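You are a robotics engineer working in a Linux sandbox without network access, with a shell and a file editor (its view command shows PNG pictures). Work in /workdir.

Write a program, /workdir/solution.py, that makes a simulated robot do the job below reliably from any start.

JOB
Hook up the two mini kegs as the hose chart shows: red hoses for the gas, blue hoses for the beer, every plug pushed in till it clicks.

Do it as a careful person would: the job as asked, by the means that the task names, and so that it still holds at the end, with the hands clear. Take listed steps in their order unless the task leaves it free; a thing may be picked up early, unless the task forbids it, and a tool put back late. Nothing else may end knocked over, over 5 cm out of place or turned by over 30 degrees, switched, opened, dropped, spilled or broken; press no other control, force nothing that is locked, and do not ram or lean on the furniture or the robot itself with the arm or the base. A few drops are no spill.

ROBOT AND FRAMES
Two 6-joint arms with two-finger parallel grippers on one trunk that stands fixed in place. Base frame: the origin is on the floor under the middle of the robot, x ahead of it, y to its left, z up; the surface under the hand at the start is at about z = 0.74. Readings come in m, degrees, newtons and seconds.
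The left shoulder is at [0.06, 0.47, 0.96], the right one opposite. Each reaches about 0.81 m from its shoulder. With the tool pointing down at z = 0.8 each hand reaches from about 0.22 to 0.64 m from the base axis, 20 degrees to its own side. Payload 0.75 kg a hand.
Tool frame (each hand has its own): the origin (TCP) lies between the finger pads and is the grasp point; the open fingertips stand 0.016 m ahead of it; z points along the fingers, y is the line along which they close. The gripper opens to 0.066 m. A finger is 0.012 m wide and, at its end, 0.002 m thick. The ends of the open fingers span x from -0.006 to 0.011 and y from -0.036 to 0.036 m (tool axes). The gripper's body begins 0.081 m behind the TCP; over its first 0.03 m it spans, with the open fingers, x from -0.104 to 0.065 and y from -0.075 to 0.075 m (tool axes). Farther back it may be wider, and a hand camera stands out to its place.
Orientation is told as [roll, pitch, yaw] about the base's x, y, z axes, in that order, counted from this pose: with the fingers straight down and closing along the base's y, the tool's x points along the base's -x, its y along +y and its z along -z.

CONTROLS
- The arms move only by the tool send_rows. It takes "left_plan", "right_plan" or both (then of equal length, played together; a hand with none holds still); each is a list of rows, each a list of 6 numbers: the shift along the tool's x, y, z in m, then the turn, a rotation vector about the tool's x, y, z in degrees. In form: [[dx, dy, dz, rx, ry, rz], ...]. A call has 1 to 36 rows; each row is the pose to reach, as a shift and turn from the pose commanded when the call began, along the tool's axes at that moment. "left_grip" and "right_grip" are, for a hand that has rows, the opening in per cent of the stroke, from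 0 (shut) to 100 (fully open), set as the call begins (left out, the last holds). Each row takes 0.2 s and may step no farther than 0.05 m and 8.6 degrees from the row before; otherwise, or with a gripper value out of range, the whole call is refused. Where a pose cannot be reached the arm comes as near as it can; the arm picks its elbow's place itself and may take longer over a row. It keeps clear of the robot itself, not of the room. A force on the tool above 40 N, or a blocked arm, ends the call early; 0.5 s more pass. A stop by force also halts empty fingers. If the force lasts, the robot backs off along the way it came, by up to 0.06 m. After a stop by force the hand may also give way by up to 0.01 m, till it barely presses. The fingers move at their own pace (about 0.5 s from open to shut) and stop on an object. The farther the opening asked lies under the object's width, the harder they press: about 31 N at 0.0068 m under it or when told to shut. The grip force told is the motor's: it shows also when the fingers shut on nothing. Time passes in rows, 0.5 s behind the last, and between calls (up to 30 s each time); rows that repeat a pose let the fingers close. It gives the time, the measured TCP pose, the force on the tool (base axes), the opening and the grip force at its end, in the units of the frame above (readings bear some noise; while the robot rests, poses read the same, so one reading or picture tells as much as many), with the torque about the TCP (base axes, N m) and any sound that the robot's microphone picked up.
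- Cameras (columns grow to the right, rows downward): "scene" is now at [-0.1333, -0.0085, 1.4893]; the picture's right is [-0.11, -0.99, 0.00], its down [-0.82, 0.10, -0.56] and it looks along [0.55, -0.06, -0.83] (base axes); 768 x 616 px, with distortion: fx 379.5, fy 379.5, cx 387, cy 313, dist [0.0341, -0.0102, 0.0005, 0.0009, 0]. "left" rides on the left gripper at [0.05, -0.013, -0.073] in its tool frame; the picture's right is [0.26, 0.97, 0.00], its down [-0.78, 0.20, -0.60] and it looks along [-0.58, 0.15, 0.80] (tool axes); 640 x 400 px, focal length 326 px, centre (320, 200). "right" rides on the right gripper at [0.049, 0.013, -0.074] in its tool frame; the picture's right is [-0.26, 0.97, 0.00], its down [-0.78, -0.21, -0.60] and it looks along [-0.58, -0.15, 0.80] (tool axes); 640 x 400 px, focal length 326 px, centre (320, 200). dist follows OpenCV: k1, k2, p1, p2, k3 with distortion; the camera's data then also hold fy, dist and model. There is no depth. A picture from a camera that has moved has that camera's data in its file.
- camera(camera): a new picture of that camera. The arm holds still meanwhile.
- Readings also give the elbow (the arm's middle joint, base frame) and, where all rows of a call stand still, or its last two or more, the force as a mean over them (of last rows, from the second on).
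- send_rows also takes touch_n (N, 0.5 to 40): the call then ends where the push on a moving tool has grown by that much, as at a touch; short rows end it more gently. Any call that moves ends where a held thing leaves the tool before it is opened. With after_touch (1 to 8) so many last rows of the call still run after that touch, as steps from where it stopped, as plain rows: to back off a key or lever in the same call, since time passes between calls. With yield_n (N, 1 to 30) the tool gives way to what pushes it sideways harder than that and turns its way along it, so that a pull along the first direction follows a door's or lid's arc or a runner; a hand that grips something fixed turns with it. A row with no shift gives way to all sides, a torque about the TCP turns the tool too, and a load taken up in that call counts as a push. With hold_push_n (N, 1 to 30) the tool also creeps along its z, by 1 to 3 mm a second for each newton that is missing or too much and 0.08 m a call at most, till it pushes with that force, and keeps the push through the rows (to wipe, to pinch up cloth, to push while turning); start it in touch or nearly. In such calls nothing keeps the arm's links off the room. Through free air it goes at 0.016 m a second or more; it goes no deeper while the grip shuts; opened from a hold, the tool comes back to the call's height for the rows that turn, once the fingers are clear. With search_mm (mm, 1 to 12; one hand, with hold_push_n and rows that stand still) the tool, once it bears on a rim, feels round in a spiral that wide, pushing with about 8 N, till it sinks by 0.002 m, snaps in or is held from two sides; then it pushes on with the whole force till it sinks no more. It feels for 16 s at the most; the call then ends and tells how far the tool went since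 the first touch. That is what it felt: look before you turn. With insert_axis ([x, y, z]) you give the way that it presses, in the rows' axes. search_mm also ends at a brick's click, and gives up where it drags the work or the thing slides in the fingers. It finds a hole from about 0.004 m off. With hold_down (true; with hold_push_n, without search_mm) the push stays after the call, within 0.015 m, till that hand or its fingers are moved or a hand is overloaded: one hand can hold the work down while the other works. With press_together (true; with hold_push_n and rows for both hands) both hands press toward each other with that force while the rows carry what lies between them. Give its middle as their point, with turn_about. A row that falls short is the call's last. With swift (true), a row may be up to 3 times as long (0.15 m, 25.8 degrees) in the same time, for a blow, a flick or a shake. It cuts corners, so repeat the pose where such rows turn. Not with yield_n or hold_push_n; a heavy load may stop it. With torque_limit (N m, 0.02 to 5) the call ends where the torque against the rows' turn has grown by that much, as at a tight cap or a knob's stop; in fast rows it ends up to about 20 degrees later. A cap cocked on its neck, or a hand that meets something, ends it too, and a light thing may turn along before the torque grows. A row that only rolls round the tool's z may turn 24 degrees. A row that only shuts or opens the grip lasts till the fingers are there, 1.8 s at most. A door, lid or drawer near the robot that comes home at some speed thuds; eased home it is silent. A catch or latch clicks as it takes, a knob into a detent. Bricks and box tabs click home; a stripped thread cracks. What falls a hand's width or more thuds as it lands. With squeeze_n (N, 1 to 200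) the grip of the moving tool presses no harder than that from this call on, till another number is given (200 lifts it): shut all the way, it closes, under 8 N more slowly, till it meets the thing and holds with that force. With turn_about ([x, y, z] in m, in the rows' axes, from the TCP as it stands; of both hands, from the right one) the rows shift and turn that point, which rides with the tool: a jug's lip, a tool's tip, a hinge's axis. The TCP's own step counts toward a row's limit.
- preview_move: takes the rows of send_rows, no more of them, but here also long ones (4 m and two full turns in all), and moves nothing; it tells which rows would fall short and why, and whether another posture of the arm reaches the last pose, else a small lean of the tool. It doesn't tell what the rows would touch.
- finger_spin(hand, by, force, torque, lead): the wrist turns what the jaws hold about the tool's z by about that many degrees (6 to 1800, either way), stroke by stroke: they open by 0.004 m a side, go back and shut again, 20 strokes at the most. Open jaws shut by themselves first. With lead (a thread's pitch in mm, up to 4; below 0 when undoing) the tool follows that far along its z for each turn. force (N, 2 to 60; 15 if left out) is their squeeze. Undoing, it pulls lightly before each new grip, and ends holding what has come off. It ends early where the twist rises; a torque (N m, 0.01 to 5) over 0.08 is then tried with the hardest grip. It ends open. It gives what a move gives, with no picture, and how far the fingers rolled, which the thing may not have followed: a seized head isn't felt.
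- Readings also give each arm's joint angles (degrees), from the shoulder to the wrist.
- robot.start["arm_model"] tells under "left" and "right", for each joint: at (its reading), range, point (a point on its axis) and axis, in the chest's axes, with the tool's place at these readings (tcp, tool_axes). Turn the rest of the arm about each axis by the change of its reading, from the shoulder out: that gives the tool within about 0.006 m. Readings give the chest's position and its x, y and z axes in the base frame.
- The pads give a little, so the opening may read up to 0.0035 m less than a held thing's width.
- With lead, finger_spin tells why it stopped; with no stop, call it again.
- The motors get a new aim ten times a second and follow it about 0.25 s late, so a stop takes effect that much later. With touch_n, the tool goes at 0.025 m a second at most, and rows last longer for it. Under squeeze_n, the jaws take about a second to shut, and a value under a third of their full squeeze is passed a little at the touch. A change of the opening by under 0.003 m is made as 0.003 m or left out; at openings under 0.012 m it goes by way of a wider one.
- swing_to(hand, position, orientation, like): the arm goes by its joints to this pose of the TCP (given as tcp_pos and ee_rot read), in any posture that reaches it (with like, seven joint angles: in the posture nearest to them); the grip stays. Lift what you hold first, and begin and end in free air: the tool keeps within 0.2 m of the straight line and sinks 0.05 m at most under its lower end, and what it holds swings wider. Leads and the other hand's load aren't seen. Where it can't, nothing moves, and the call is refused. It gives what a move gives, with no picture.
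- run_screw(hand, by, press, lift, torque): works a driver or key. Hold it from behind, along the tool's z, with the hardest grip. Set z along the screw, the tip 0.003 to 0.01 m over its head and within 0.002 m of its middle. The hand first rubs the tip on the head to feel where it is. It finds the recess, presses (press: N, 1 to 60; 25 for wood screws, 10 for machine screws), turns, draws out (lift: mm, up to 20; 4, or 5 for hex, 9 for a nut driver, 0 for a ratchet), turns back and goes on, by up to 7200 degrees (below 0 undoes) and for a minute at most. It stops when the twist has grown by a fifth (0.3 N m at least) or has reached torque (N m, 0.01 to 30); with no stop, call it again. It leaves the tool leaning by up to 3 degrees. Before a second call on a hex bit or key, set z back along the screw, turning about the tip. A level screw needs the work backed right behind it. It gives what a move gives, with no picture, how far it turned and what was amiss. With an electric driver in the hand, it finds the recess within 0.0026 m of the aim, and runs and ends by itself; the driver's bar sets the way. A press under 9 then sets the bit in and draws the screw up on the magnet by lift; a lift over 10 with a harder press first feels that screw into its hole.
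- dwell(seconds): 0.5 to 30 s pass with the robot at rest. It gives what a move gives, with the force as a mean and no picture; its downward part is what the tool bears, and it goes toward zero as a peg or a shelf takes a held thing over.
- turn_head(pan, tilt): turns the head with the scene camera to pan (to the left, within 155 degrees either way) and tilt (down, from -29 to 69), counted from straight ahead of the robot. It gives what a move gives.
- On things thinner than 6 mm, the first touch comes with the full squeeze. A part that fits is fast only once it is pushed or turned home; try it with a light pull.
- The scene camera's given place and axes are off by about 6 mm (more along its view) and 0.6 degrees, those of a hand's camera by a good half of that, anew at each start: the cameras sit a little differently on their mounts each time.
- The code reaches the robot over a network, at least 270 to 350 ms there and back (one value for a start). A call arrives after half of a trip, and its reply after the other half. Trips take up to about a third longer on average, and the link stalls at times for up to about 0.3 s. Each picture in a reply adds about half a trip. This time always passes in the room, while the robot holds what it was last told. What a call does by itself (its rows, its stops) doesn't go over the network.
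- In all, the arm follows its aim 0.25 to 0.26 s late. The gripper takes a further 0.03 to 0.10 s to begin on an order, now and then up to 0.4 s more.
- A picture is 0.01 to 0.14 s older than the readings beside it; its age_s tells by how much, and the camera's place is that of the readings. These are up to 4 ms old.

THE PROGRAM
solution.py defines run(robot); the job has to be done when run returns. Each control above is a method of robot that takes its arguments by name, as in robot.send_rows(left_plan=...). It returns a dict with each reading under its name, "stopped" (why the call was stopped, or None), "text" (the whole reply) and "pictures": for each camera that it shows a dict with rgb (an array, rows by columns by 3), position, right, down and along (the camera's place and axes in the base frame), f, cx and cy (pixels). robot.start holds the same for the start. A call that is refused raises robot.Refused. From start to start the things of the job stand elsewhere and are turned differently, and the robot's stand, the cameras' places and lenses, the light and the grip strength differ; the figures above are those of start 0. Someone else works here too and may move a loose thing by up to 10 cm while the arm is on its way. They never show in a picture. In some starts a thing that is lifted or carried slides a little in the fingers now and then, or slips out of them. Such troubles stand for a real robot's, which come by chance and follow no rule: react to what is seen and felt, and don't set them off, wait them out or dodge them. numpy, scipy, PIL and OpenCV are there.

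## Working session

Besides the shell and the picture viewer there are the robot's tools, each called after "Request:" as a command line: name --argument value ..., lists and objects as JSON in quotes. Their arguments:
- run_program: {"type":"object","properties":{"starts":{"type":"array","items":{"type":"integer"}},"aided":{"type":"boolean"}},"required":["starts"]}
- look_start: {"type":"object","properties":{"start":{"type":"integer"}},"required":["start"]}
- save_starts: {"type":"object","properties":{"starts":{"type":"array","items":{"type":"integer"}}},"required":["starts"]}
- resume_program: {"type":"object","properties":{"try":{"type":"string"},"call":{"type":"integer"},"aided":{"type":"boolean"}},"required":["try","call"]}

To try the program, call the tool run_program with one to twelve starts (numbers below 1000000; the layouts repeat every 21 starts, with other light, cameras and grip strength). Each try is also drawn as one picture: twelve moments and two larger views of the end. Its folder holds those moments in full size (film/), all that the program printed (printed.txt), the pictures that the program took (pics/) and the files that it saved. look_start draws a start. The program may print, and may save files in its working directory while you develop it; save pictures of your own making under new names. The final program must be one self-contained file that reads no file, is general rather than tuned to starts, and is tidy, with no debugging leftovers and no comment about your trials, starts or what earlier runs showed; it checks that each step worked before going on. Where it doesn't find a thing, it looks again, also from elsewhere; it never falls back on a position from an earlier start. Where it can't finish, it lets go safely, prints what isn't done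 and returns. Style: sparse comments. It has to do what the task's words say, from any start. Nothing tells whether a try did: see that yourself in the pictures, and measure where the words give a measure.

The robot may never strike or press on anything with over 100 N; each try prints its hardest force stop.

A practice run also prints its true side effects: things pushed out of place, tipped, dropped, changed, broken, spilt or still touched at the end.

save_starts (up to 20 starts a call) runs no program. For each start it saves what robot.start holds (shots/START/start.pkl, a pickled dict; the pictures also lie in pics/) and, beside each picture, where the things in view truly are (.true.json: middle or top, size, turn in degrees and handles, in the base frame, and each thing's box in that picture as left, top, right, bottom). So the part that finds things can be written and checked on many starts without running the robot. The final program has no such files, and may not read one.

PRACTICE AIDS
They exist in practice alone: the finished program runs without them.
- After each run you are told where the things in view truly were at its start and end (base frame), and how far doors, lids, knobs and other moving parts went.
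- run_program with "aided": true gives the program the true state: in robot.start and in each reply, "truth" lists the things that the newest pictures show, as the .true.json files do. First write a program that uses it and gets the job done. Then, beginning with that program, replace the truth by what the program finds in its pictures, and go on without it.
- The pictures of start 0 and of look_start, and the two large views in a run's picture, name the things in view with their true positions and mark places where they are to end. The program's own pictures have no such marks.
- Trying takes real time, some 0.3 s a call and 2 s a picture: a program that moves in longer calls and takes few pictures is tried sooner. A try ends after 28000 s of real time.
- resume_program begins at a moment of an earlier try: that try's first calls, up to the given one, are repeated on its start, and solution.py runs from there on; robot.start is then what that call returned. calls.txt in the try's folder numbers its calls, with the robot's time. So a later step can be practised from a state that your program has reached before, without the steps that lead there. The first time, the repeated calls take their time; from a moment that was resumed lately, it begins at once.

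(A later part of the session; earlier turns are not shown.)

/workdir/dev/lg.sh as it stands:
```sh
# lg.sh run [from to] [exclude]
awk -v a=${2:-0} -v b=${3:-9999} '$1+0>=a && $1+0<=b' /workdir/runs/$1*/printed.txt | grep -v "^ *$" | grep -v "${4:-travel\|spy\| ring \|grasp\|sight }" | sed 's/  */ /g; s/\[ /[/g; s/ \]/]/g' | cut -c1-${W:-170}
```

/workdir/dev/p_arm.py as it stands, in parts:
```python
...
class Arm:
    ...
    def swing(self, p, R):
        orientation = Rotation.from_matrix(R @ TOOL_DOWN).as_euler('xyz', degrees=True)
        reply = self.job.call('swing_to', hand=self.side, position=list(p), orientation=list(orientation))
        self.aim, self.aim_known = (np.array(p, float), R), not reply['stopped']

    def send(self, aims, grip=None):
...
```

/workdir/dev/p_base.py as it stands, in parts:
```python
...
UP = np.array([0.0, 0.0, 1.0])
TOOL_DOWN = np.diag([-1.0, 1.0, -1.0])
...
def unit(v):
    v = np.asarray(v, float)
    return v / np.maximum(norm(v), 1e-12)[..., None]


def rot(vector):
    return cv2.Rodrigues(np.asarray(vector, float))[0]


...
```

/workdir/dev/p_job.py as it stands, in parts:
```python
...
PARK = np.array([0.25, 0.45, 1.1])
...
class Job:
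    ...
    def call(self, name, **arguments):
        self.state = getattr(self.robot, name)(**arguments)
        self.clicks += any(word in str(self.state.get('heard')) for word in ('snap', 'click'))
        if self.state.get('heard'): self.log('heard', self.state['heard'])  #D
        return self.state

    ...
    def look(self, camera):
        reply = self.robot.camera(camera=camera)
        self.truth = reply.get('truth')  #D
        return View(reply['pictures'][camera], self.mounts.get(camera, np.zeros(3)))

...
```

View /workdir/runs/026_start0/film/11_788s.png

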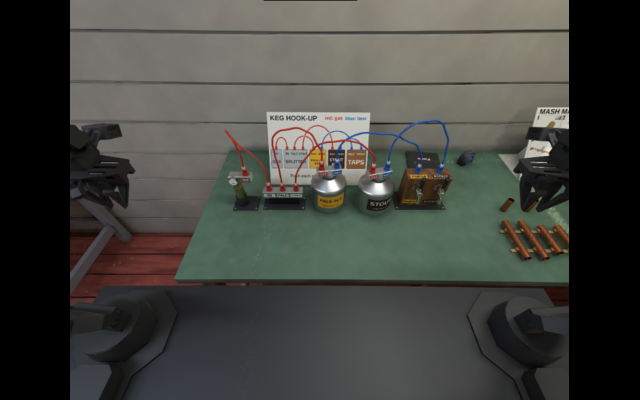

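```bash
cd /workdir; sh dev/lg.sh 026_start1 10 24 "spy"; sh dev/lg.sh 026_start1 114 124 "spy";  sh dev/lg.sh 026_start1 274 284 "spy"; sh dev/lg.sh 026_start0 11 30 "spy"; python3 dev/show.py 026_start1 3 0.7 13-21 35 41 274-281
```

```text
 10 10 survey [0.53 0.64 0.74 0.73 0.74] [0.511 0.291] [0.509 0.217] [0.509 0.165] [0.509 0.113] [0.4918 0.01] [0.5062 -0.044] [0.517 -0.163] [0.517 -0.219] [0.535 -0.342
 11 10 FIRST tap PALE right cost 3.339 [0.272 -0.466 0.75] [-0. -1. 0.] crowd 0.0 spot [0.3301 -0.1819 0.756]
 11 10 grasp right cost 0.51 pitch 39.0 y_z 0.0
 11 10 travel right [0.272 -0.4114 0.846] cost 0.0 gap 0.087
 13 19 sight [([0.301, -0.478, 0.763], [0.06, -0.99, 0.08], 0.88)] [([0.28, -0.479, 0.749], 90)]
 13 19 grasp right cost 2.043 pitch 34.0 y_z 0.0
 15 21 sight [([0.296, -0.476, 0.76], [0.07, -0.99, 0.09], 0.91)] [([0.28, -0.479, 0.749], 90)]
 15 21 grasp right cost 2.046 pitch 34.0 y_z 0.0
 17 23 sight [([0.294, -0.473, 0.759], [0.07, -0.99, 0.08], 0.92)] [([0.28, -0.479, 0.749], 90)]
 17 23 grasp right cost 2.046 pitch 34.0 y_z 0.0
 19 27 shut 16.6 [-1.9618 -1.2666 -0.0486]
 21 30 held [2.5 0.9 8.8] pitch 33.5 side 1.6 0.858 0.017 [([0.282, -0.478, 0.809], 90)]
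 21 30 plant 0.0 [0.3301 -0.1819 0.756]
 21 30 travel right [0.3242 -0.3377 1.1502] cost 0.0 gap 0.106
114 205 FIRST tap PALE right cost 5.007 [0.322 -0.412 0.75] [-0. -1. 0.] crowd 0.0 spot [0.3577 -0.2035 0.756]
114 205 grasp right cost 0.51 pitch 39.0 y_z 0.0
114 205 travel right [0.322 -0.3574 0.846] cost 0.0 gap 0.05
116 213 sight [([0.352, -0.424, 0.764], [0.06, -0.99, 0.09], 0.85)] [([0.333, -0.425, 0.749], 90)]
116 213 grasp right cost 2.544 pitch 34.0 y_z 0.0
118 215 sight [([0.348, -0.423, 0.761], [0.06, -0.99, 0.08], 0.88)] [([0.333, -0.425, 0.749], 90)]
118 215 grasp right cost 2.083 pitch 34.0 y_z 0.0
120 218 sight [([0.346, -0.421, 0.759], [0.06, -0.99, 0.08], 0.89)] [([0.333, -0.425, 0.749], 90)]
120 218 grasp right cost 2.044 pitch 34.0 y_z 0.0
122 222 shut 16.5 [-0.9299 -1.7215 -0.034]
124 224 held [1. 1.2 8.3] pitch 32.7 side -1.4 0.845 0.016 [([0.333, -0.423, 0.808], 91)]
124 224 plant 0.0 [0.3577 -0.2035 0.756]
124 224 travel right [0.3512 -0.3609 1.1494] cost 0.0 gap 0.053
274 514 free end [([0.29, -0.484], 1.3, 9.5), ([0.286, -0.088], 1.2, 7.2), ([0.278, -0.202], 1.2, 1.6), ([0.518, -0.394], 0.6, 8.2), ([0.54, -0.404], 0.6, 8.3)] [0.3301 -
274 514 SECOND pale keg BEER right cost 1.081 True [0.278 -0.202 0.75]
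275 514 grasp right cost 0.993 pitch 33.0 y_z -0.0
275 514 travel right [0.262 -0.1889 0.8585] cost 0.0 gap 0.114
277 521 sight [([0.296, -0.217, 0.758], [-0.49, 0.76, -0.44], 0.87)] [([0.282, -0.204, 0.752], 69)]
277 521 grasp right cost 0.862 pitch 38.0 y_z 0.669
277 521 travel right [0.2499 -0.2674 0.8326] cost 0.011 gap 0.138
280 531 sight [] [([0.282, -0.204, 0.752], 69)]
280 531 TROUBLE a plug is not where it was
 11 10 FIRST tap PALE right cost 3.026 [0.336 -0.438 0.75] [-0. -1. 0.] crowd 0.0 spot [0.3761 -0.1949 0.756]
 11 10 grasp right cost 0.51 pitch 39.0 y_z 0.0
 11 10 travel right [0.336 -0.3834 0.846] cost 0.0 gap 0.082
 13 20 sight [([0.35, -0.425, 0.747], [0.06, -1.0, -0.0], 0.88)] [([0.349, -0.441, 0.749], 90)]
 13 20 grasp right cost 0.51 pitch 39.0 y_z 0.0
 15 22 sight [([0.348, -0.426, 0.747], [0.06, -1.0, -0.01], 0.9)] [([0.349, -0.441, 0.749], 90)]
 15 22 grasp right cost 0.512 pitch 39.0 y_z 0.0
 17 24 sight [([0.347, -0.427, 0.746], [0.06, -1.0, -0.0], 0.88)] [([0.349, -0.441, 0.749], 90)]
 17 24 grasp right cost 0.511 pitch 39.0 y_z -0.0
 19 28 shut 16.4 [-0.3768 -1.5416 -0.249]
 21 31 held [3. 1. 9.9] pitch 39.4 side -0.3 0.856 0.016 [([0.347, -0.441, 0.805], 90)]
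 21 31 plant 0.0 [0.3761 -0.1949 0.756]
 21 31 travel right [0.3703 -0.3498 1.1516] cost 0.0 gap 0.091
 26 42 travel right [0.5251 -0.4417 0.9882] cost 0.148 gap 0.038
 28 48 held [3.5 0.7 10.1] pitch 31.6 side -0.1 0.861 0.016 [([0.527, -0.435, 0.975], 9)]
 28 48 rings [([0.018, -0.008, -0.003], 0.96, 0.72)]
 29 48 insert tap PALE right cost 8.453 az 72.0
```

View /workdir/v/m.png

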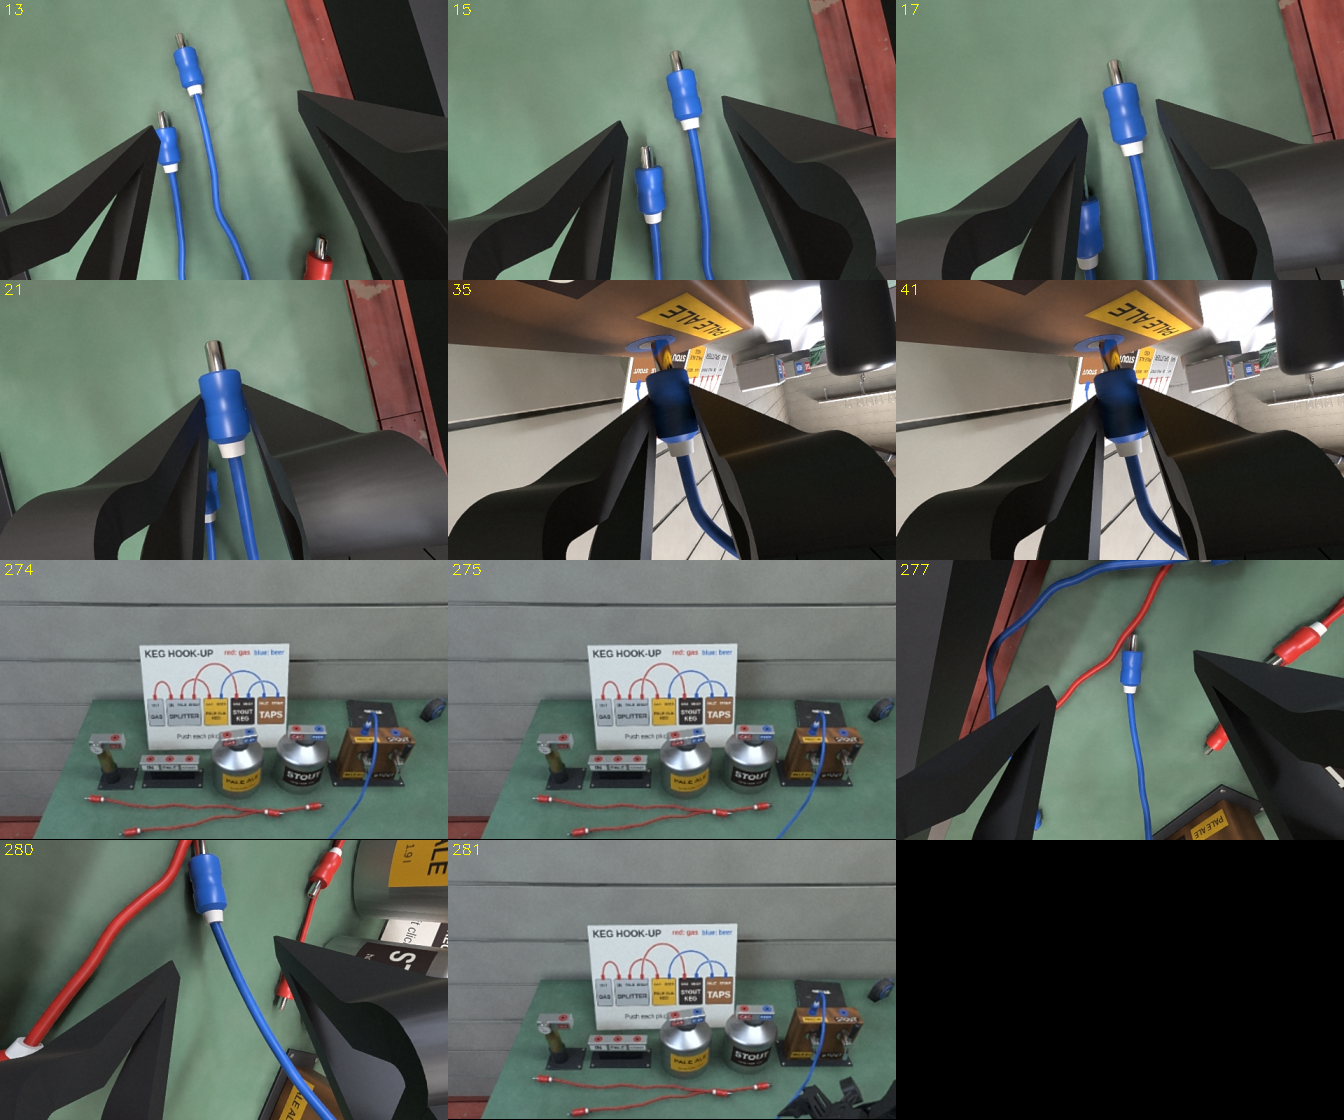

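```bash
cd /workdir/dev; cat p_base.py p_view.py p_scene.py p_arm.py p_room.py p_job.py > ../solution.py; cat >> ../solution.py <<'E'
def run(robot):
    job=Job(robot); L,Rr=job.arms
    L.swing(PARK,TOOL_DOWN)
    job.call('turn_head',pan=0,tilt=35)
    cam=np.array(job.look('scene').pos)
    p=np.array([0.27,0.02,1.2])
    for k in (0,1,2):
        ray=unit(p+[0,-0.09,0]-cam); z=unit(np.cross(UP,ray)); y=ray
        R=np.column_stack([np.cross(y,z),y,z])
        if k==1: R=R@rot([0,0,np.pi/2])
        if k==2: R=R@rot([0,0,-np.pi/2])
        if (R@[1,0,0])[2]>0.3 and k==0: R=R@rot([0,0,np.pi])
        try: Rr.swing(p,R)
        except Exception as e: print(e); continue
        Rr.send([Rr.aim]*3,25)
        v=job.look('scene')
        pickle.dump((Rr.pose,v),open(f'h{k}.pkl','wb')) if 0 else pickle.dump((Rr.pose,v.__dict__),open(f'h{k}.pkl','wb'))
_run=run
E
cat d_tape.py >> ../solution.py; echo "SPY='';STOP=3;RESUME=()" >> ../solution.py
```

```text
(no output)
```

Request:
run_program --starts '[3]'

```text
start 3: the program ran to its end; ended at 20 s after 12 calls; force stops 0; side effects: none; picture: runs/027_start3/film.png
truly, at the start (base frame, m): red gas hose middle [0.372, 0.123, 0.744]; red plug middle [0.346, 0.362, 0.749], turned -176.0 degrees; red plug middle [0.366, -0.116, 0.749], turned 164.0 degrees; red gas hose middle [0.292, 0.025, 0.744]; red plug middle [0.276, 0.265, 0.749], turned -177.0 degrees; red plug middle [0.309, -0.216, 0.749], turned -177.0 degrees; red gas hose middle [0.24, -0.052, 0.744]; red plug middle [0.244, 0.188, 0.749], turned 178.0 degrees; red plug middle [0.236, -0.294, 0.749], turned 178.0 degrees; blue beer hose middle [0.427, -0.111, 0.744]; blue plug middle [0.437, 0.13, 0.749], turned 170.0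 degrees; blue plug middle [0.412, -0.351, 0.749], turned 172.0 degrees; blue beer hose middle [0.35, -0.234, 0.744]; blue plug middle [0.373, 0.006, 0.749], turned 170.0 degrees; blue plug middle [0.328, -0.474, 0.749], turned 171.0 degrees; pale ale tap handle middle [0.478, -0.355, 0.895], turned to 0.0 degrees (shut 0.0, open 35.0)
truly, at the end (base frame, m): red gas hose middle [0.372, 0.123, 0.744]; red plug middle [0.346, 0.362, 0.749], turned -176.0 degrees; red plug middle [0.366, -0.116, 0.749], turned 164.0 degrees; red gas hose middle [0.292, 0.025, 0.744]; red plug middle [0.276, 0.265, 0.749], turned -177.0 degrees; red plug middle [0.309, -0.216, 0.749], turned -177.0 degrees; red gas hose middle [0.24, -0.052, 0.744]; red plug middle [0.244, 0.188, 0.749], turned 178.0 degrees; red plug middle [0.236, -0.294, 0.749], turned 178.0 degrees; blue beer hose middle [0.427, -0.111, 0.744]; blue plug middle [0.437, 0.13, 0.749], turned 170.0 degrees; blue plug middle [0.412, -0.351, 0.749], turned 172.0 degrees; blue beer hose middle [0.35, -0.234, 0.744]; blue plug middle [0.373, 0.006, 0.749], turned 170.0 degrees; blue plug middle [0.328, -0.474, 0.749], turned 171.0 degrees
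truly, parts that move: pale ale tap handle turns from 0 (shut) to 35 (open) degrees: 0 at the start, 0 to 0 on the way, 0 at the end
```

```bash
cd /workdir; ls; ls dev; wc -l dev/p_*.py; ls runs | tail -8; ls runs/027_start3; cat runs/027_start3/printed.txt | head -30; cat dev/build.sh
```

```text
__pycache__
dev
pics
runs
shots
solution.py
start0
v
an1.py
an2.py
an3.py
build.sh
core0.py
d_job.py
d_tape.py
e1.py
e10.py
e11.py
e12.py
e2.py
e3.py
e4.py
e5.py
e6.py
e7.py
e8.py
e9.py
ed.py
fits.pkl
geo.py
lg.sh
lib.py
mont.py
old_arm.py
old_view.py
p_arm.py
p_base.py
p_job.py
p_room.py
p_scene.py
p_view.py
show.py
t1.py
t10.py
t11.py
t12.py
t13.py
t14.py
t15.py
t16.py
t17.py
t18.py
t2.py
t3.py
t4.py
t5.py
t6.py
t7.py
t8.py
t9.py
  171 dev/p_arm.py
   70 dev/p_base.py
  484 dev/p_job.py
  185 dev/p_room.py
  111 dev/p_scene.py
  286 dev/p_view.py
 1307 total
021_start0
022_start0
023_start0
024_start0
025_start0
026_start0
026_start1
027_start3
calls.txt
film
film.png
h0.pkl
h1.pkl
h2.pkl
pics
printed.txt
solution.py
tape.pkl






























# build.sh final | build.sh [spy cameras] [run call]
cd /workdir/dev; cat p_base.py p_view.py p_scene.py p_arm.py p_room.py p_job.py > ../solution.py
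if [ "$1" = final ]; then grep -v '#D$' ../solution.py > /tmp/s.py; mv /tmp/s.py ../solution.py
else cat d_tape.py >> ../solution.py; echo "SPY='$1'; STOP=${STOP:-3}" >> ../solution.py
  if [ -n "$2" ]; then echo "RESUME=('$(ls -d /workdir/runs/$2*)',$3)" >> ../solution.py; else echo "RESUME=()" >> ../solution.py; fi
fi
python3 -m py_compile ../solution.py && wc -l ../solution.py
```

```bash
cd /workdir; cat dev/p_base.py dev/p_view.py
```

```text
"""Hooks up two mini kegs: three red gas hoses and two blue beer hoses, as on the hose chart."""
import itertools
from collections import namedtuple

import cv2
import numpy as np
from scipy import ndimage, sparse
from scipy.sparse.csgraph import dijkstra
from scipy.spatial.transform import Rotation

UP = np.array([0.0, 0.0, 1.0])
TOOL_DOWN = np.diag([-1.0, 1.0, -1.0])
BENCH, SPLITTER_TOP, KEG_TOP = 0.74, 0.822, 0.923
KEG_SPAN = 0.028
SOCKETS = ('regulator OUT', 'splitter IN', 'splitter PALE', 'splitter STOUT', 'pale keg GAS', 'pale keg BEER',
           'stout keg GAS', 'stout keg BEER', 'tap PALE', 'tap STOUT')
HOSES = (('blue', 'tap PALE', 'pale keg BEER'), ('blue', 'tap STOUT', 'stout keg BEER'),
         ('red', 'splitter PALE', 'pale keg GAS'), ('red', 'splitter STOUT', 'stout keg GAS'),
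         ('red', 'regulator OUT', 'splitter IN'))
HOSE_LENGTH = 0.43

# A plug (its axis points to the tip) or a socket's ring (its axis points up), and how well it fits the picture.
Part = namedtuple('Part', 'centre axis score', defaults=[1.0])


class Trouble(Exception):
    """A step did not work."""


def norm(v):
    return np.linalg.norm(v, axis=-1)


def unit(v):
    v = np.asarray(v, float)
    return v / np.maximum(norm(v), 1e-12)[..., None]


def rot(vector):
    return cv2.Rodrigues(np.asarray(vector, float))[0]


def rotvec(R):
    return Rotation.from_matrix(R).as_rotvec()


def angle(a, b):
    return np.degrees(np.arccos(np.clip(np.sum(unit(a) * unit(b), -1), -1, 1)))


def turn_onto(a, b):
    return rot(unit(np.cross(a, b)) * np.radians(angle(a, b)))


def level(azimuth):
    return np.array([np.cos(azimuth), np.sin(azimuth), 0.0])


def bearing(v):
    return np.arctan2(v[1], v[0])


def wrapped(radians):
    return (radians + np.pi) % (2 * np.pi) - np.pi


def across(d):
    a = unit(np.cross(d, UP if abs(d[2]) < 0.9 else [1.0, 0, 0]))
    return a, np.cross(d, a)


# ---------------------------------------------------------------- pictures

class View:
    """A picture with its camera, and maps of how red and how blue each pixel is."""

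    def __init__(self, pic, mount=(0, 0, 0)):
        self.rgb = np.asarray(pic['rgb'], np.float32)
        self.R = Rotation.from_matrix(np.column_stack([pic['right'], pic['down'], pic['along']])).as_matrix()
        self.pos = pic['position'] + self.R @ mount
        self.f = float(pic['f'])
        self.K = np.array([[self.f, 0, pic['cx']], [0, pic.get('fy', self.f), pic['cy']], [0, 0, 1.0]])
        self.K[:2, 2] -= 0.5
        self.dist = np.array(pic.get('dist', np.zeros(5)), float)
        self.smooth = cv2.GaussianBlur(self.rgb, (0, 0), 0.7)
        self.colour = {colour: tint(self.smooth, colour) for colour in ('red', 'blue')}

    def project(self, points):
        c = (np.asarray(points, float) - self.pos) @ self.R
        z = np.maximum(c[..., 2], 1e-3)
        x, y = c[..., 0] / z, c[..., 1] / z
        if self.dist.any():
            k1, k2, p1, p2, k3 = self.dist[:5]
            r2 = np.minimum(x * x + y * y, 3.0)
            g = 1 + r2 * (k1 + r2 * (k2 + r2 * k3))
            x, y = (x * g + 2 * p1 * x * y + p2 * (r2 + 2 * x * x), y * g + 2 * p2 * x * y + p1 * (r2 + 2 * y * y))
        return np.stack([self.K[0, 0] * x + self.K[0, 2], self.K[1, 1] * y + self.K[1, 2]], -1)

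    def rays(self, uv):
        uv = np.asarray(uv, float)
        n = cv2.undistortPoints(uv.reshape(-1, 1, 2), self.K, self.dist).reshape(uv.shape)
        return unit(np.concatenate([n, np.ones(n.shape[:-1] + (1,))], -1) @ self.R.T)

    def at_height(self, uv, z):
        d = self.rays(uv)
        return self.pos + d * ((z - self.pos[2]) / d[..., 2])[..., None]

    def depth(self, points):
        return (np.asarray(points) - self.pos) @ self.R[:, 2]

    def shows(self, uv, margin=0):
        h, w = self.rgb.shape[:2]
        return ((uv >= margin) & (uv <= np.array([w, h]) - 1 - margin)).all(-1)


def tint(rgb, colour):
    """How surely pixels have the hoses' red or blue, from 0 to 1."""
    r, g, b = rgb[..., 0], rgb[..., 1], rgb[..., 2]
    if colour == 'red':
        strength = (r - g - 1.2 * np.abs(g - b)) / (r + g + 20)
    else:
        strength = np.minimum(b - r, 2.2 * (b - g)) / (b + r + 20)
    return np.clip((strength - 0.08) / 0.24, 0, 1)


def sample(image, uv):
    flat = np.asarray(uv, np.float32).reshape(-1, 2)
    parts = [cv2.remap(image, flat[None, i:i + 30000], None, cv2.INTER_LINEAR, borderMode=cv2.BORDER_REPLICATE)[0]
             for i in range(0, len(flat), 30000)]
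    return np.concatenate(parts).reshape(uv.shape[:-1] + image.shape[2:])


def edge_profiles(view, colour, uv, normal, coloured, reach):
    """How clear an edge is (0 to 1) at each half pixel along each normal, and where exactly it lies."""
    t = np.arange(-reach - 2.5, reach + 2.51, 0.5)
    line = uv[:, None] + t[None, :, None] * normal[:, None]
    tangent = (normal[:, ::-1] * [1, -1])[:, None]
    rgb = sum(sample(view.smooth, line + k * tangent) for k in (-1, 0, 1)) / 3
    i = np.arange(5, len(t) - 5)
    slope = norm(rgb[:, 2:] - rgb[:, :-2])
    before, here, after = slope[:, i - 2], slope[:, i - 1], slope[:, i]
    peak = (here >= before) & (here > after)
    place = t[i] + 0.25 * (after - before) / np.where(peak, 2 * here - before - after + 1e-6, np.inf)
    clear = 1 - np.exp(-(here / (3 + 0.04 * norm(rgb[:, i]))) ** 2)
    s = tint(rgb, colour)
    drop = (s[:, i - 5] + s[:, i - 3] - s[:, i + 3] - s[:, i + 5]) / 2
    clear = clear * np.where(coloured[:, None], np.clip(2 * drop, 0, 1), 1)
    return place, clear * peak * view.shows(line[:, i], 1)


def fit_outline(view, colour, outline, centre, axis, sd_axis, reach, prior=None):
    """Moves a model with a centre and an axis till its outline lies on the picture's edges."""
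    prior = axis if prior is None else prior
    stiff = np.r_[np.full(3, 1 / 0.01), np.full(2, 1 / np.radians(sd_axis)), 1 / 0.1] ** 2
    swell = score = 0.0
    for reach in (reach, reach, max(2, reach // 2), 2, 2):
        if view.depth(centre) < 0.04:
            return Part(centre, axis, 0.0)
        points, tangents, outward, coloured = outline(view, centre, axis)
        uv = view.project(points)
        normal = unit(view.project(points + 1e-5 * tangents) - uv)[:, ::-1] * [1, -1]
        normal *= np.sign(np.sum(normal * (view.project(points + 1e-5 * outward) - uv), 1))[:, None]
        place, clear = edge_profiles(view, colour, uv, normal, coloured, reach)
        a, b = across(axis)
        arm = points - centre
        moves = [np.broadcast_to(e, arm.shape) for e in np.eye(3)] + [np.cross(a, arm), np.cross(b, arm)]
        J = [np.sum((view.project(points + 1e-5 * m) - uv) * normal, 1) / 1e-5 for m in moves]
        J = np.column_stack(J + [coloured])
        back = np.cross(axis, prior)
        pull = stiff * np.r_[0, 0, 0, back @ a, back @ b, -swell]
        place = place - swell * coloured[:, None]
        x = np.zeros(6)
        for share in (1, 0.7, 0.5, 0.35, 0.25, 0.2):
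            width = share * reach
            miss = place - (J @ x)[:, None]
            near = clear * np.exp(-0.5 * (miss / width) ** 2)
            near *= np.where(coloured, 1, min(1, 0.8 / width))[:, None] / (near.sum(1, keepdims=True) + 0.2) / width
            x = np.linalg.solve(J.T @ (J * near.sum(1)[:, None]) + np.diag(stiff), J.T @ (near * place).sum(1) + pull)
        centre, axis, swell = centre + x[:3], rot(x[3] * a + x[4] * b) @ axis, swell + x[5]
        match = (clear * np.exp(-0.5 * (miss / 0.7) ** 2)).max(1)
        score = match.mean() * min(1, 2 * match[coloured].mean())
    return Part(centre, axis, float(score))


# A plug's profile: (place along the axis from the middle of its coloured body towards the tip, radius).
PROFILE = 0.001 * np.array([(28, 0), (28, 2.6), (27, 3.75), (14.5, 3.75), (14.5, 7.9), (13, 9), (7, 9), (3.5, 8.4),
                            (0, 8.4), (-3.5, 9), (-11.85, 9), (-14.8, 5.9), (-20.8, 5), (-20.8, 0)])
BODY = (np.arange(13) >= 3) & (np.arange(13) <= 10)
RIMS = np.array([1, 2, 3, 4, 5, 10, 11, 12])
SIDES = {2: 9, 5: 6, 7: 2, 9: 7, 10: 3, 11: 4}
TIP = PROFILE[0, 0]
RING_RADII = 0.011, 0.0055


def plug_outline(view, centre, axis, held=False):
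    """Visible points on a plug's outline and colour borders, with tangents and outward directions."""
    eye = view.pos - centre
    e1 = unit(eye - (eye @ axis) * axis)
    frame = np.array([axis, e1, np.cross(axis, e1)])
    eye = frame @ eye
    run = unit(np.diff(PROFILE, axis=0))
    normals = run[:, ::-1] * [1, -1]

    def spun(flat, phi):
        return np.stack([flat[..., 0] + 0 * phi, flat[..., 1] * np.cos(phi), flat[..., 1] * np.sin(phi)], -1)

    rim = np.concatenate([np.full(int(PROFILE[k, 1] * 4400), k) for k in RIMS])
    phi = np.concatenate([(np.arange(n) + 0.5) * 2 * np.pi / n for n in np.bincount(rim)[RIMS]])
    points = spun(PROFILE[rim], phi)
    first, second = [np.sum(spun(normals[k], phi) * (eye - points), 1) > 0 for k in (rim - 1, rim)]
    border = BODY[rim - 1] != BODY[rim]
    keep = np.where(border, first & second, first != second) | (first & second & (rim == 4))
    forward = np.where(border, BODY[rim], second)
    coloured = (BODY[rim] | border) & ~((rim <= 5) & (eye[0] > PROFILE[4, 0]))
    parts = [[v[keep] for v in (points, spun(np.array([0, 1.0]), phi + np.pi / 2),
                                spun(np.where(forward[:, None], -run[rim], run[rim - 1]), phi), coloured)]]
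    face = np.repeat(list(SIDES), list(SIDES.values()))
    share = np.concatenate([(np.arange(n) + 0.5) / n for n in SIDES.values()])[:, None]
    flat = PROFILE[face] * (1 - share) + PROFILE[face + 1] * share
    cos = (np.sum(normals[face] * flat, 1) - normals[face, 0] * eye[0]) / (normals[face, 1] * max(eye[1], 1e-4))
    keep = (np.abs(cos) < 0.98) & ~(held & BODY[face] & (flat[:, 0] > -0.005))
    for sign in (1, -1):
        phi = sign * np.arccos(np.clip(cos, -1, 1))
        parts.append([v[keep] for v in (spun(flat, phi), spun(run[face], phi), spun(normals[face], phi), BODY[face])])
    points, tangents, outward, coloured = [np.concatenate(v) for v in zip(*parts)]
    sight = points[:, None] + unit(eye - points)[:, None] * np.arange(0.001, 0.04, 0.0015)[:, None]
    inside = np.interp(-sight[..., 0], -PROFILE[:, 0], PROFILE[:, 1]) - 0.0003 > norm(sight[..., 1:])
    seen = ~inside.any(1)
    return centre + points[seen] @ frame, tangents[seen] @ frame, outward[seen] @ frame, coloured[seen]


def held_outline(view, centre, axis):
    return plug_outline(view, centre, axis, held=True)


def fit_held(view, colour, centre, axis, hinge):
    """The plug between the fingers, which may have pivoted about their closing line."""
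    ray = unit(centre - view.pos)
    starts = [(centre + ray * far, rot(hinge * turn) @ axis) for turn in (0, -0.15, 0.15) for far in (0, -0.003, 0.003)]
    fits = [fit_outline(view, colour, held_outline, *start, 15, 5, axis) for start in starts]
    if max(fit.score for fit in fits) < 0.7:
        for turn, slide, far in itertools.product((0, -0.3, 0.3, -0.6, 0.6), (0, -0.005, 0.005, -0.01, 0.01), (-0.003, 0.003)):
            turned = rot(hinge * turn) @ axis
            fits.append(fit_outline(view, colour, held_outline, centre + slide * turned + ray * far, turned, 15, 7))
    return max(fits, key=lambda fit: fit.score)


def ring_outline(view, centre, axis):
    a, b = across(axis)
    phi = np.r_[np.arange(64) / 64, np.arange(24) / 24][:, None] * 2 * np.pi
    out = np.cos(phi) * a + np.sin(phi) * b
    radius, sign = np.repeat([RING_RADII, (1, -1)], (64, 24), 1)[..., None]
    return centre + radius * out, np.cross(axis, out), sign * out, np.ones(len(out), bool)


def grid_points(view, centre, radius, step, depths):
    """Places round a guess: across the line of sight on a grid, along it at shares of the distance."""
    ray = centre - view.pos
    a, b = across(unit(ray))
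    t = np.arange(-radius, radius + 1e-9, step)
    u, v = [w.ravel() for w in np.meshgrid(t, t)]
    near = np.hypot(u, v) <= radius
    plane = ray + u[near, None] * a + v[near, None] * b
    return view.pos + np.concatenate([plane * share for share in depths])


def best_apart(view, places, scores, count, least, apart):
    """Indices of the best-scoring places that lie apart in the picture."""
    uv, scores, found = view.project(places), scores.copy(), []
    while len(found) < count and scores.max() > least:
        found.append(scores.argmax())
        scores[norm(uv - uv[found[-1]]) < apart * view.f / view.depth(places[found[-1]])] = -9
    return found


def template_score(view, colour, places, parts):
    """Weighted sum over parts (weight, offsets) of the colour found at each place plus the offsets."""
    uv = view.project(places)
    middle = places.mean(0)
    scale = (view.depth(middle) / view.depth(places))[:, None, None]
    total = 0
    for weight, offsets in parts:
        shift = view.project(middle + offsets) - view.project(middle)
        total = total + weight * sample(view.colour[colour], uv[:, None] + scale * shift).mean(1)
    return total * view.shows(uv)


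def find_rings(view, colour, guess, axis, radius):
    """Socket rings near a guess, as (centre, axis, score)."""
    a, b = across(axis)
    phi = np.arange(16)[:, None] * np.pi / 8
    circle = np.cos(phi) * a + np.sin(phi) * b
    parts = [(1, 0.0083 * circle), (-0.8, 0.0135 * circle), (-0.5, 0.0025 * circle[::4])]
    spread = min(0.3, radius / norm(guess - view.pos))
    places = grid_points(view, guess, radius, 0.001 + radius / 100, 1 + spread * np.linspace(-1, 1, 5))
    scores = template_score(view, colour, places, parts)
    return [fit_outline(view, colour, ring_outline, places[i], axis, 4, 4)
            for i in best_apart(view, places, scores, 7, 0.2, 0.008)]


def plug_template(ray, axis):
    side = unit(np.cross(axis, ray))
    along = np.cross(ray, side)
    sin, cos = axis @ along, abs(axis @ ray)
    half = 0.0135 * sin + 0.0075 * cos

    def at(s, t):
        return np.array([a * along + b * side for a in s for b in t])

    return [(1, at(np.linspace(-0.7, 0.7, 4) * half, (-0.0062, 0.0062))),
            (-0.7, at(np.linspace(-0.7, 0.7, 3) * half, (-0.0115, 0.0115))),
            (-0.3, at((half + 0.004,), (-0.006, 0, 0.006))),
            (-0.3, at((-0.0175 * sin - 0.005 * cos,), (-0.003, 0.003))),
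            (0.2, at((-0.026 * sin - 0.005 * cos, -0.032 * sin - 0.005 * cos), (0,)))]


def find_plugs(view, colour, guess, axis, radius, sd_axis):
    """Plugs near a guess, as (centre, axis, score). The axis points to the tip."""
    ray = unit(guess - view.pos)
    spread = min(0.3, radius / norm(guess - view.pos))
    places = grid_points(view, guess, radius, 0.002, 1 + spread * np.linspace(-1, 1, 5))
    places = places[sample(cv2.blur(view.colour[colour], (9, 9)), view.project(places)) > 0.3]
    if not len(places):
        return []
    turns = np.radians(np.arange(-min(2 * sd_axis, 165), min(2 * sd_axis, 180) + 1, 15))
    axes = [rot(ray * t) @ axis for t in turns - turns[np.abs(turns).argmin()]]
    scores = np.array([template_score(view, colour, places, plug_template(ray, a)) for a in axes])
    found = []
    for i in best_apart(view, places, scores.max(0), 3, 0.45, 0.012):
        a = axes[scores[:, i].argmax()]
        reach = max(3, int(0.0028 * view.f / view.depth(places[i])))
        tips = (0, -0.4, 0.4, -0.8, 0.8)[:1 + 2 * (sd_axis > 12) + 2 * (sd_axis > 24)]
        found.append(max((fit_outline(view, colour, plug_outline, places[i], rot(unit(np.cross(a, ray)) * t) @ a,
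                                      sd_axis, reach) for t in tips), key=lambda fit: fit.score))
    return found



# A finger's outline near its end, in tool axes from the middle of its inner face: outer edge, end, inner edge.
FINGER_EDGES = 0.001 * np.array([[(12, 12.5, -6), (7.9, 1.9, 16)], [(7.9, 0, 16), (-2, 0, 16)], [(-2, 0, 16), (-9.8, 2.1, -6)]])


def fit_mount(view, p, R, width):
    """How far a hand's camera sits from its given place (in its own axes), told by the fingers, and the score."""
    share = np.arange(0.05, 1, 0.1)[:, None]
    points = np.vstack([a + share * (b - a) for a, b in FINGER_EDGES]) + [0, width / 2, 0]
    tangents = np.repeat(FINGER_EDGES[:, 1] - FINGER_EDGES[:, 0], len(share), 0)
    points, tangents = p + np.vstack([points, points * [1, -1, 1]]) @ R.T, np.vstack([tangents, tangents * [-1, 1, -1]]) @ R.T
    outward = unit(view.project(points + 0.01 * tangents) - view.project(points))[:, ::-1] * [-1, 1]
    light, best = np.log(view.smooth.max(-1) + 10), np.zeros(3)
    for step, n, reach in ((0.0012, 11, 3), (0.0004, 4, 1.5), (0.00013, 4, 0.8)):
        shifts = best + np.mgrid[-n:n + 1, -n:n + 1, -n:n + 1].reshape(3, -1).T * step * [1, 1, 2]
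        uv = view.project(points - (shifts @ view.R.T)[:, None])
        scores = np.tanh(2 * (sample(light, uv + reach * outward) - sample(light, uv - reach * outward))).mean(1)
        best = shifts[scores.argmax()]
    return best, scores.max()
```

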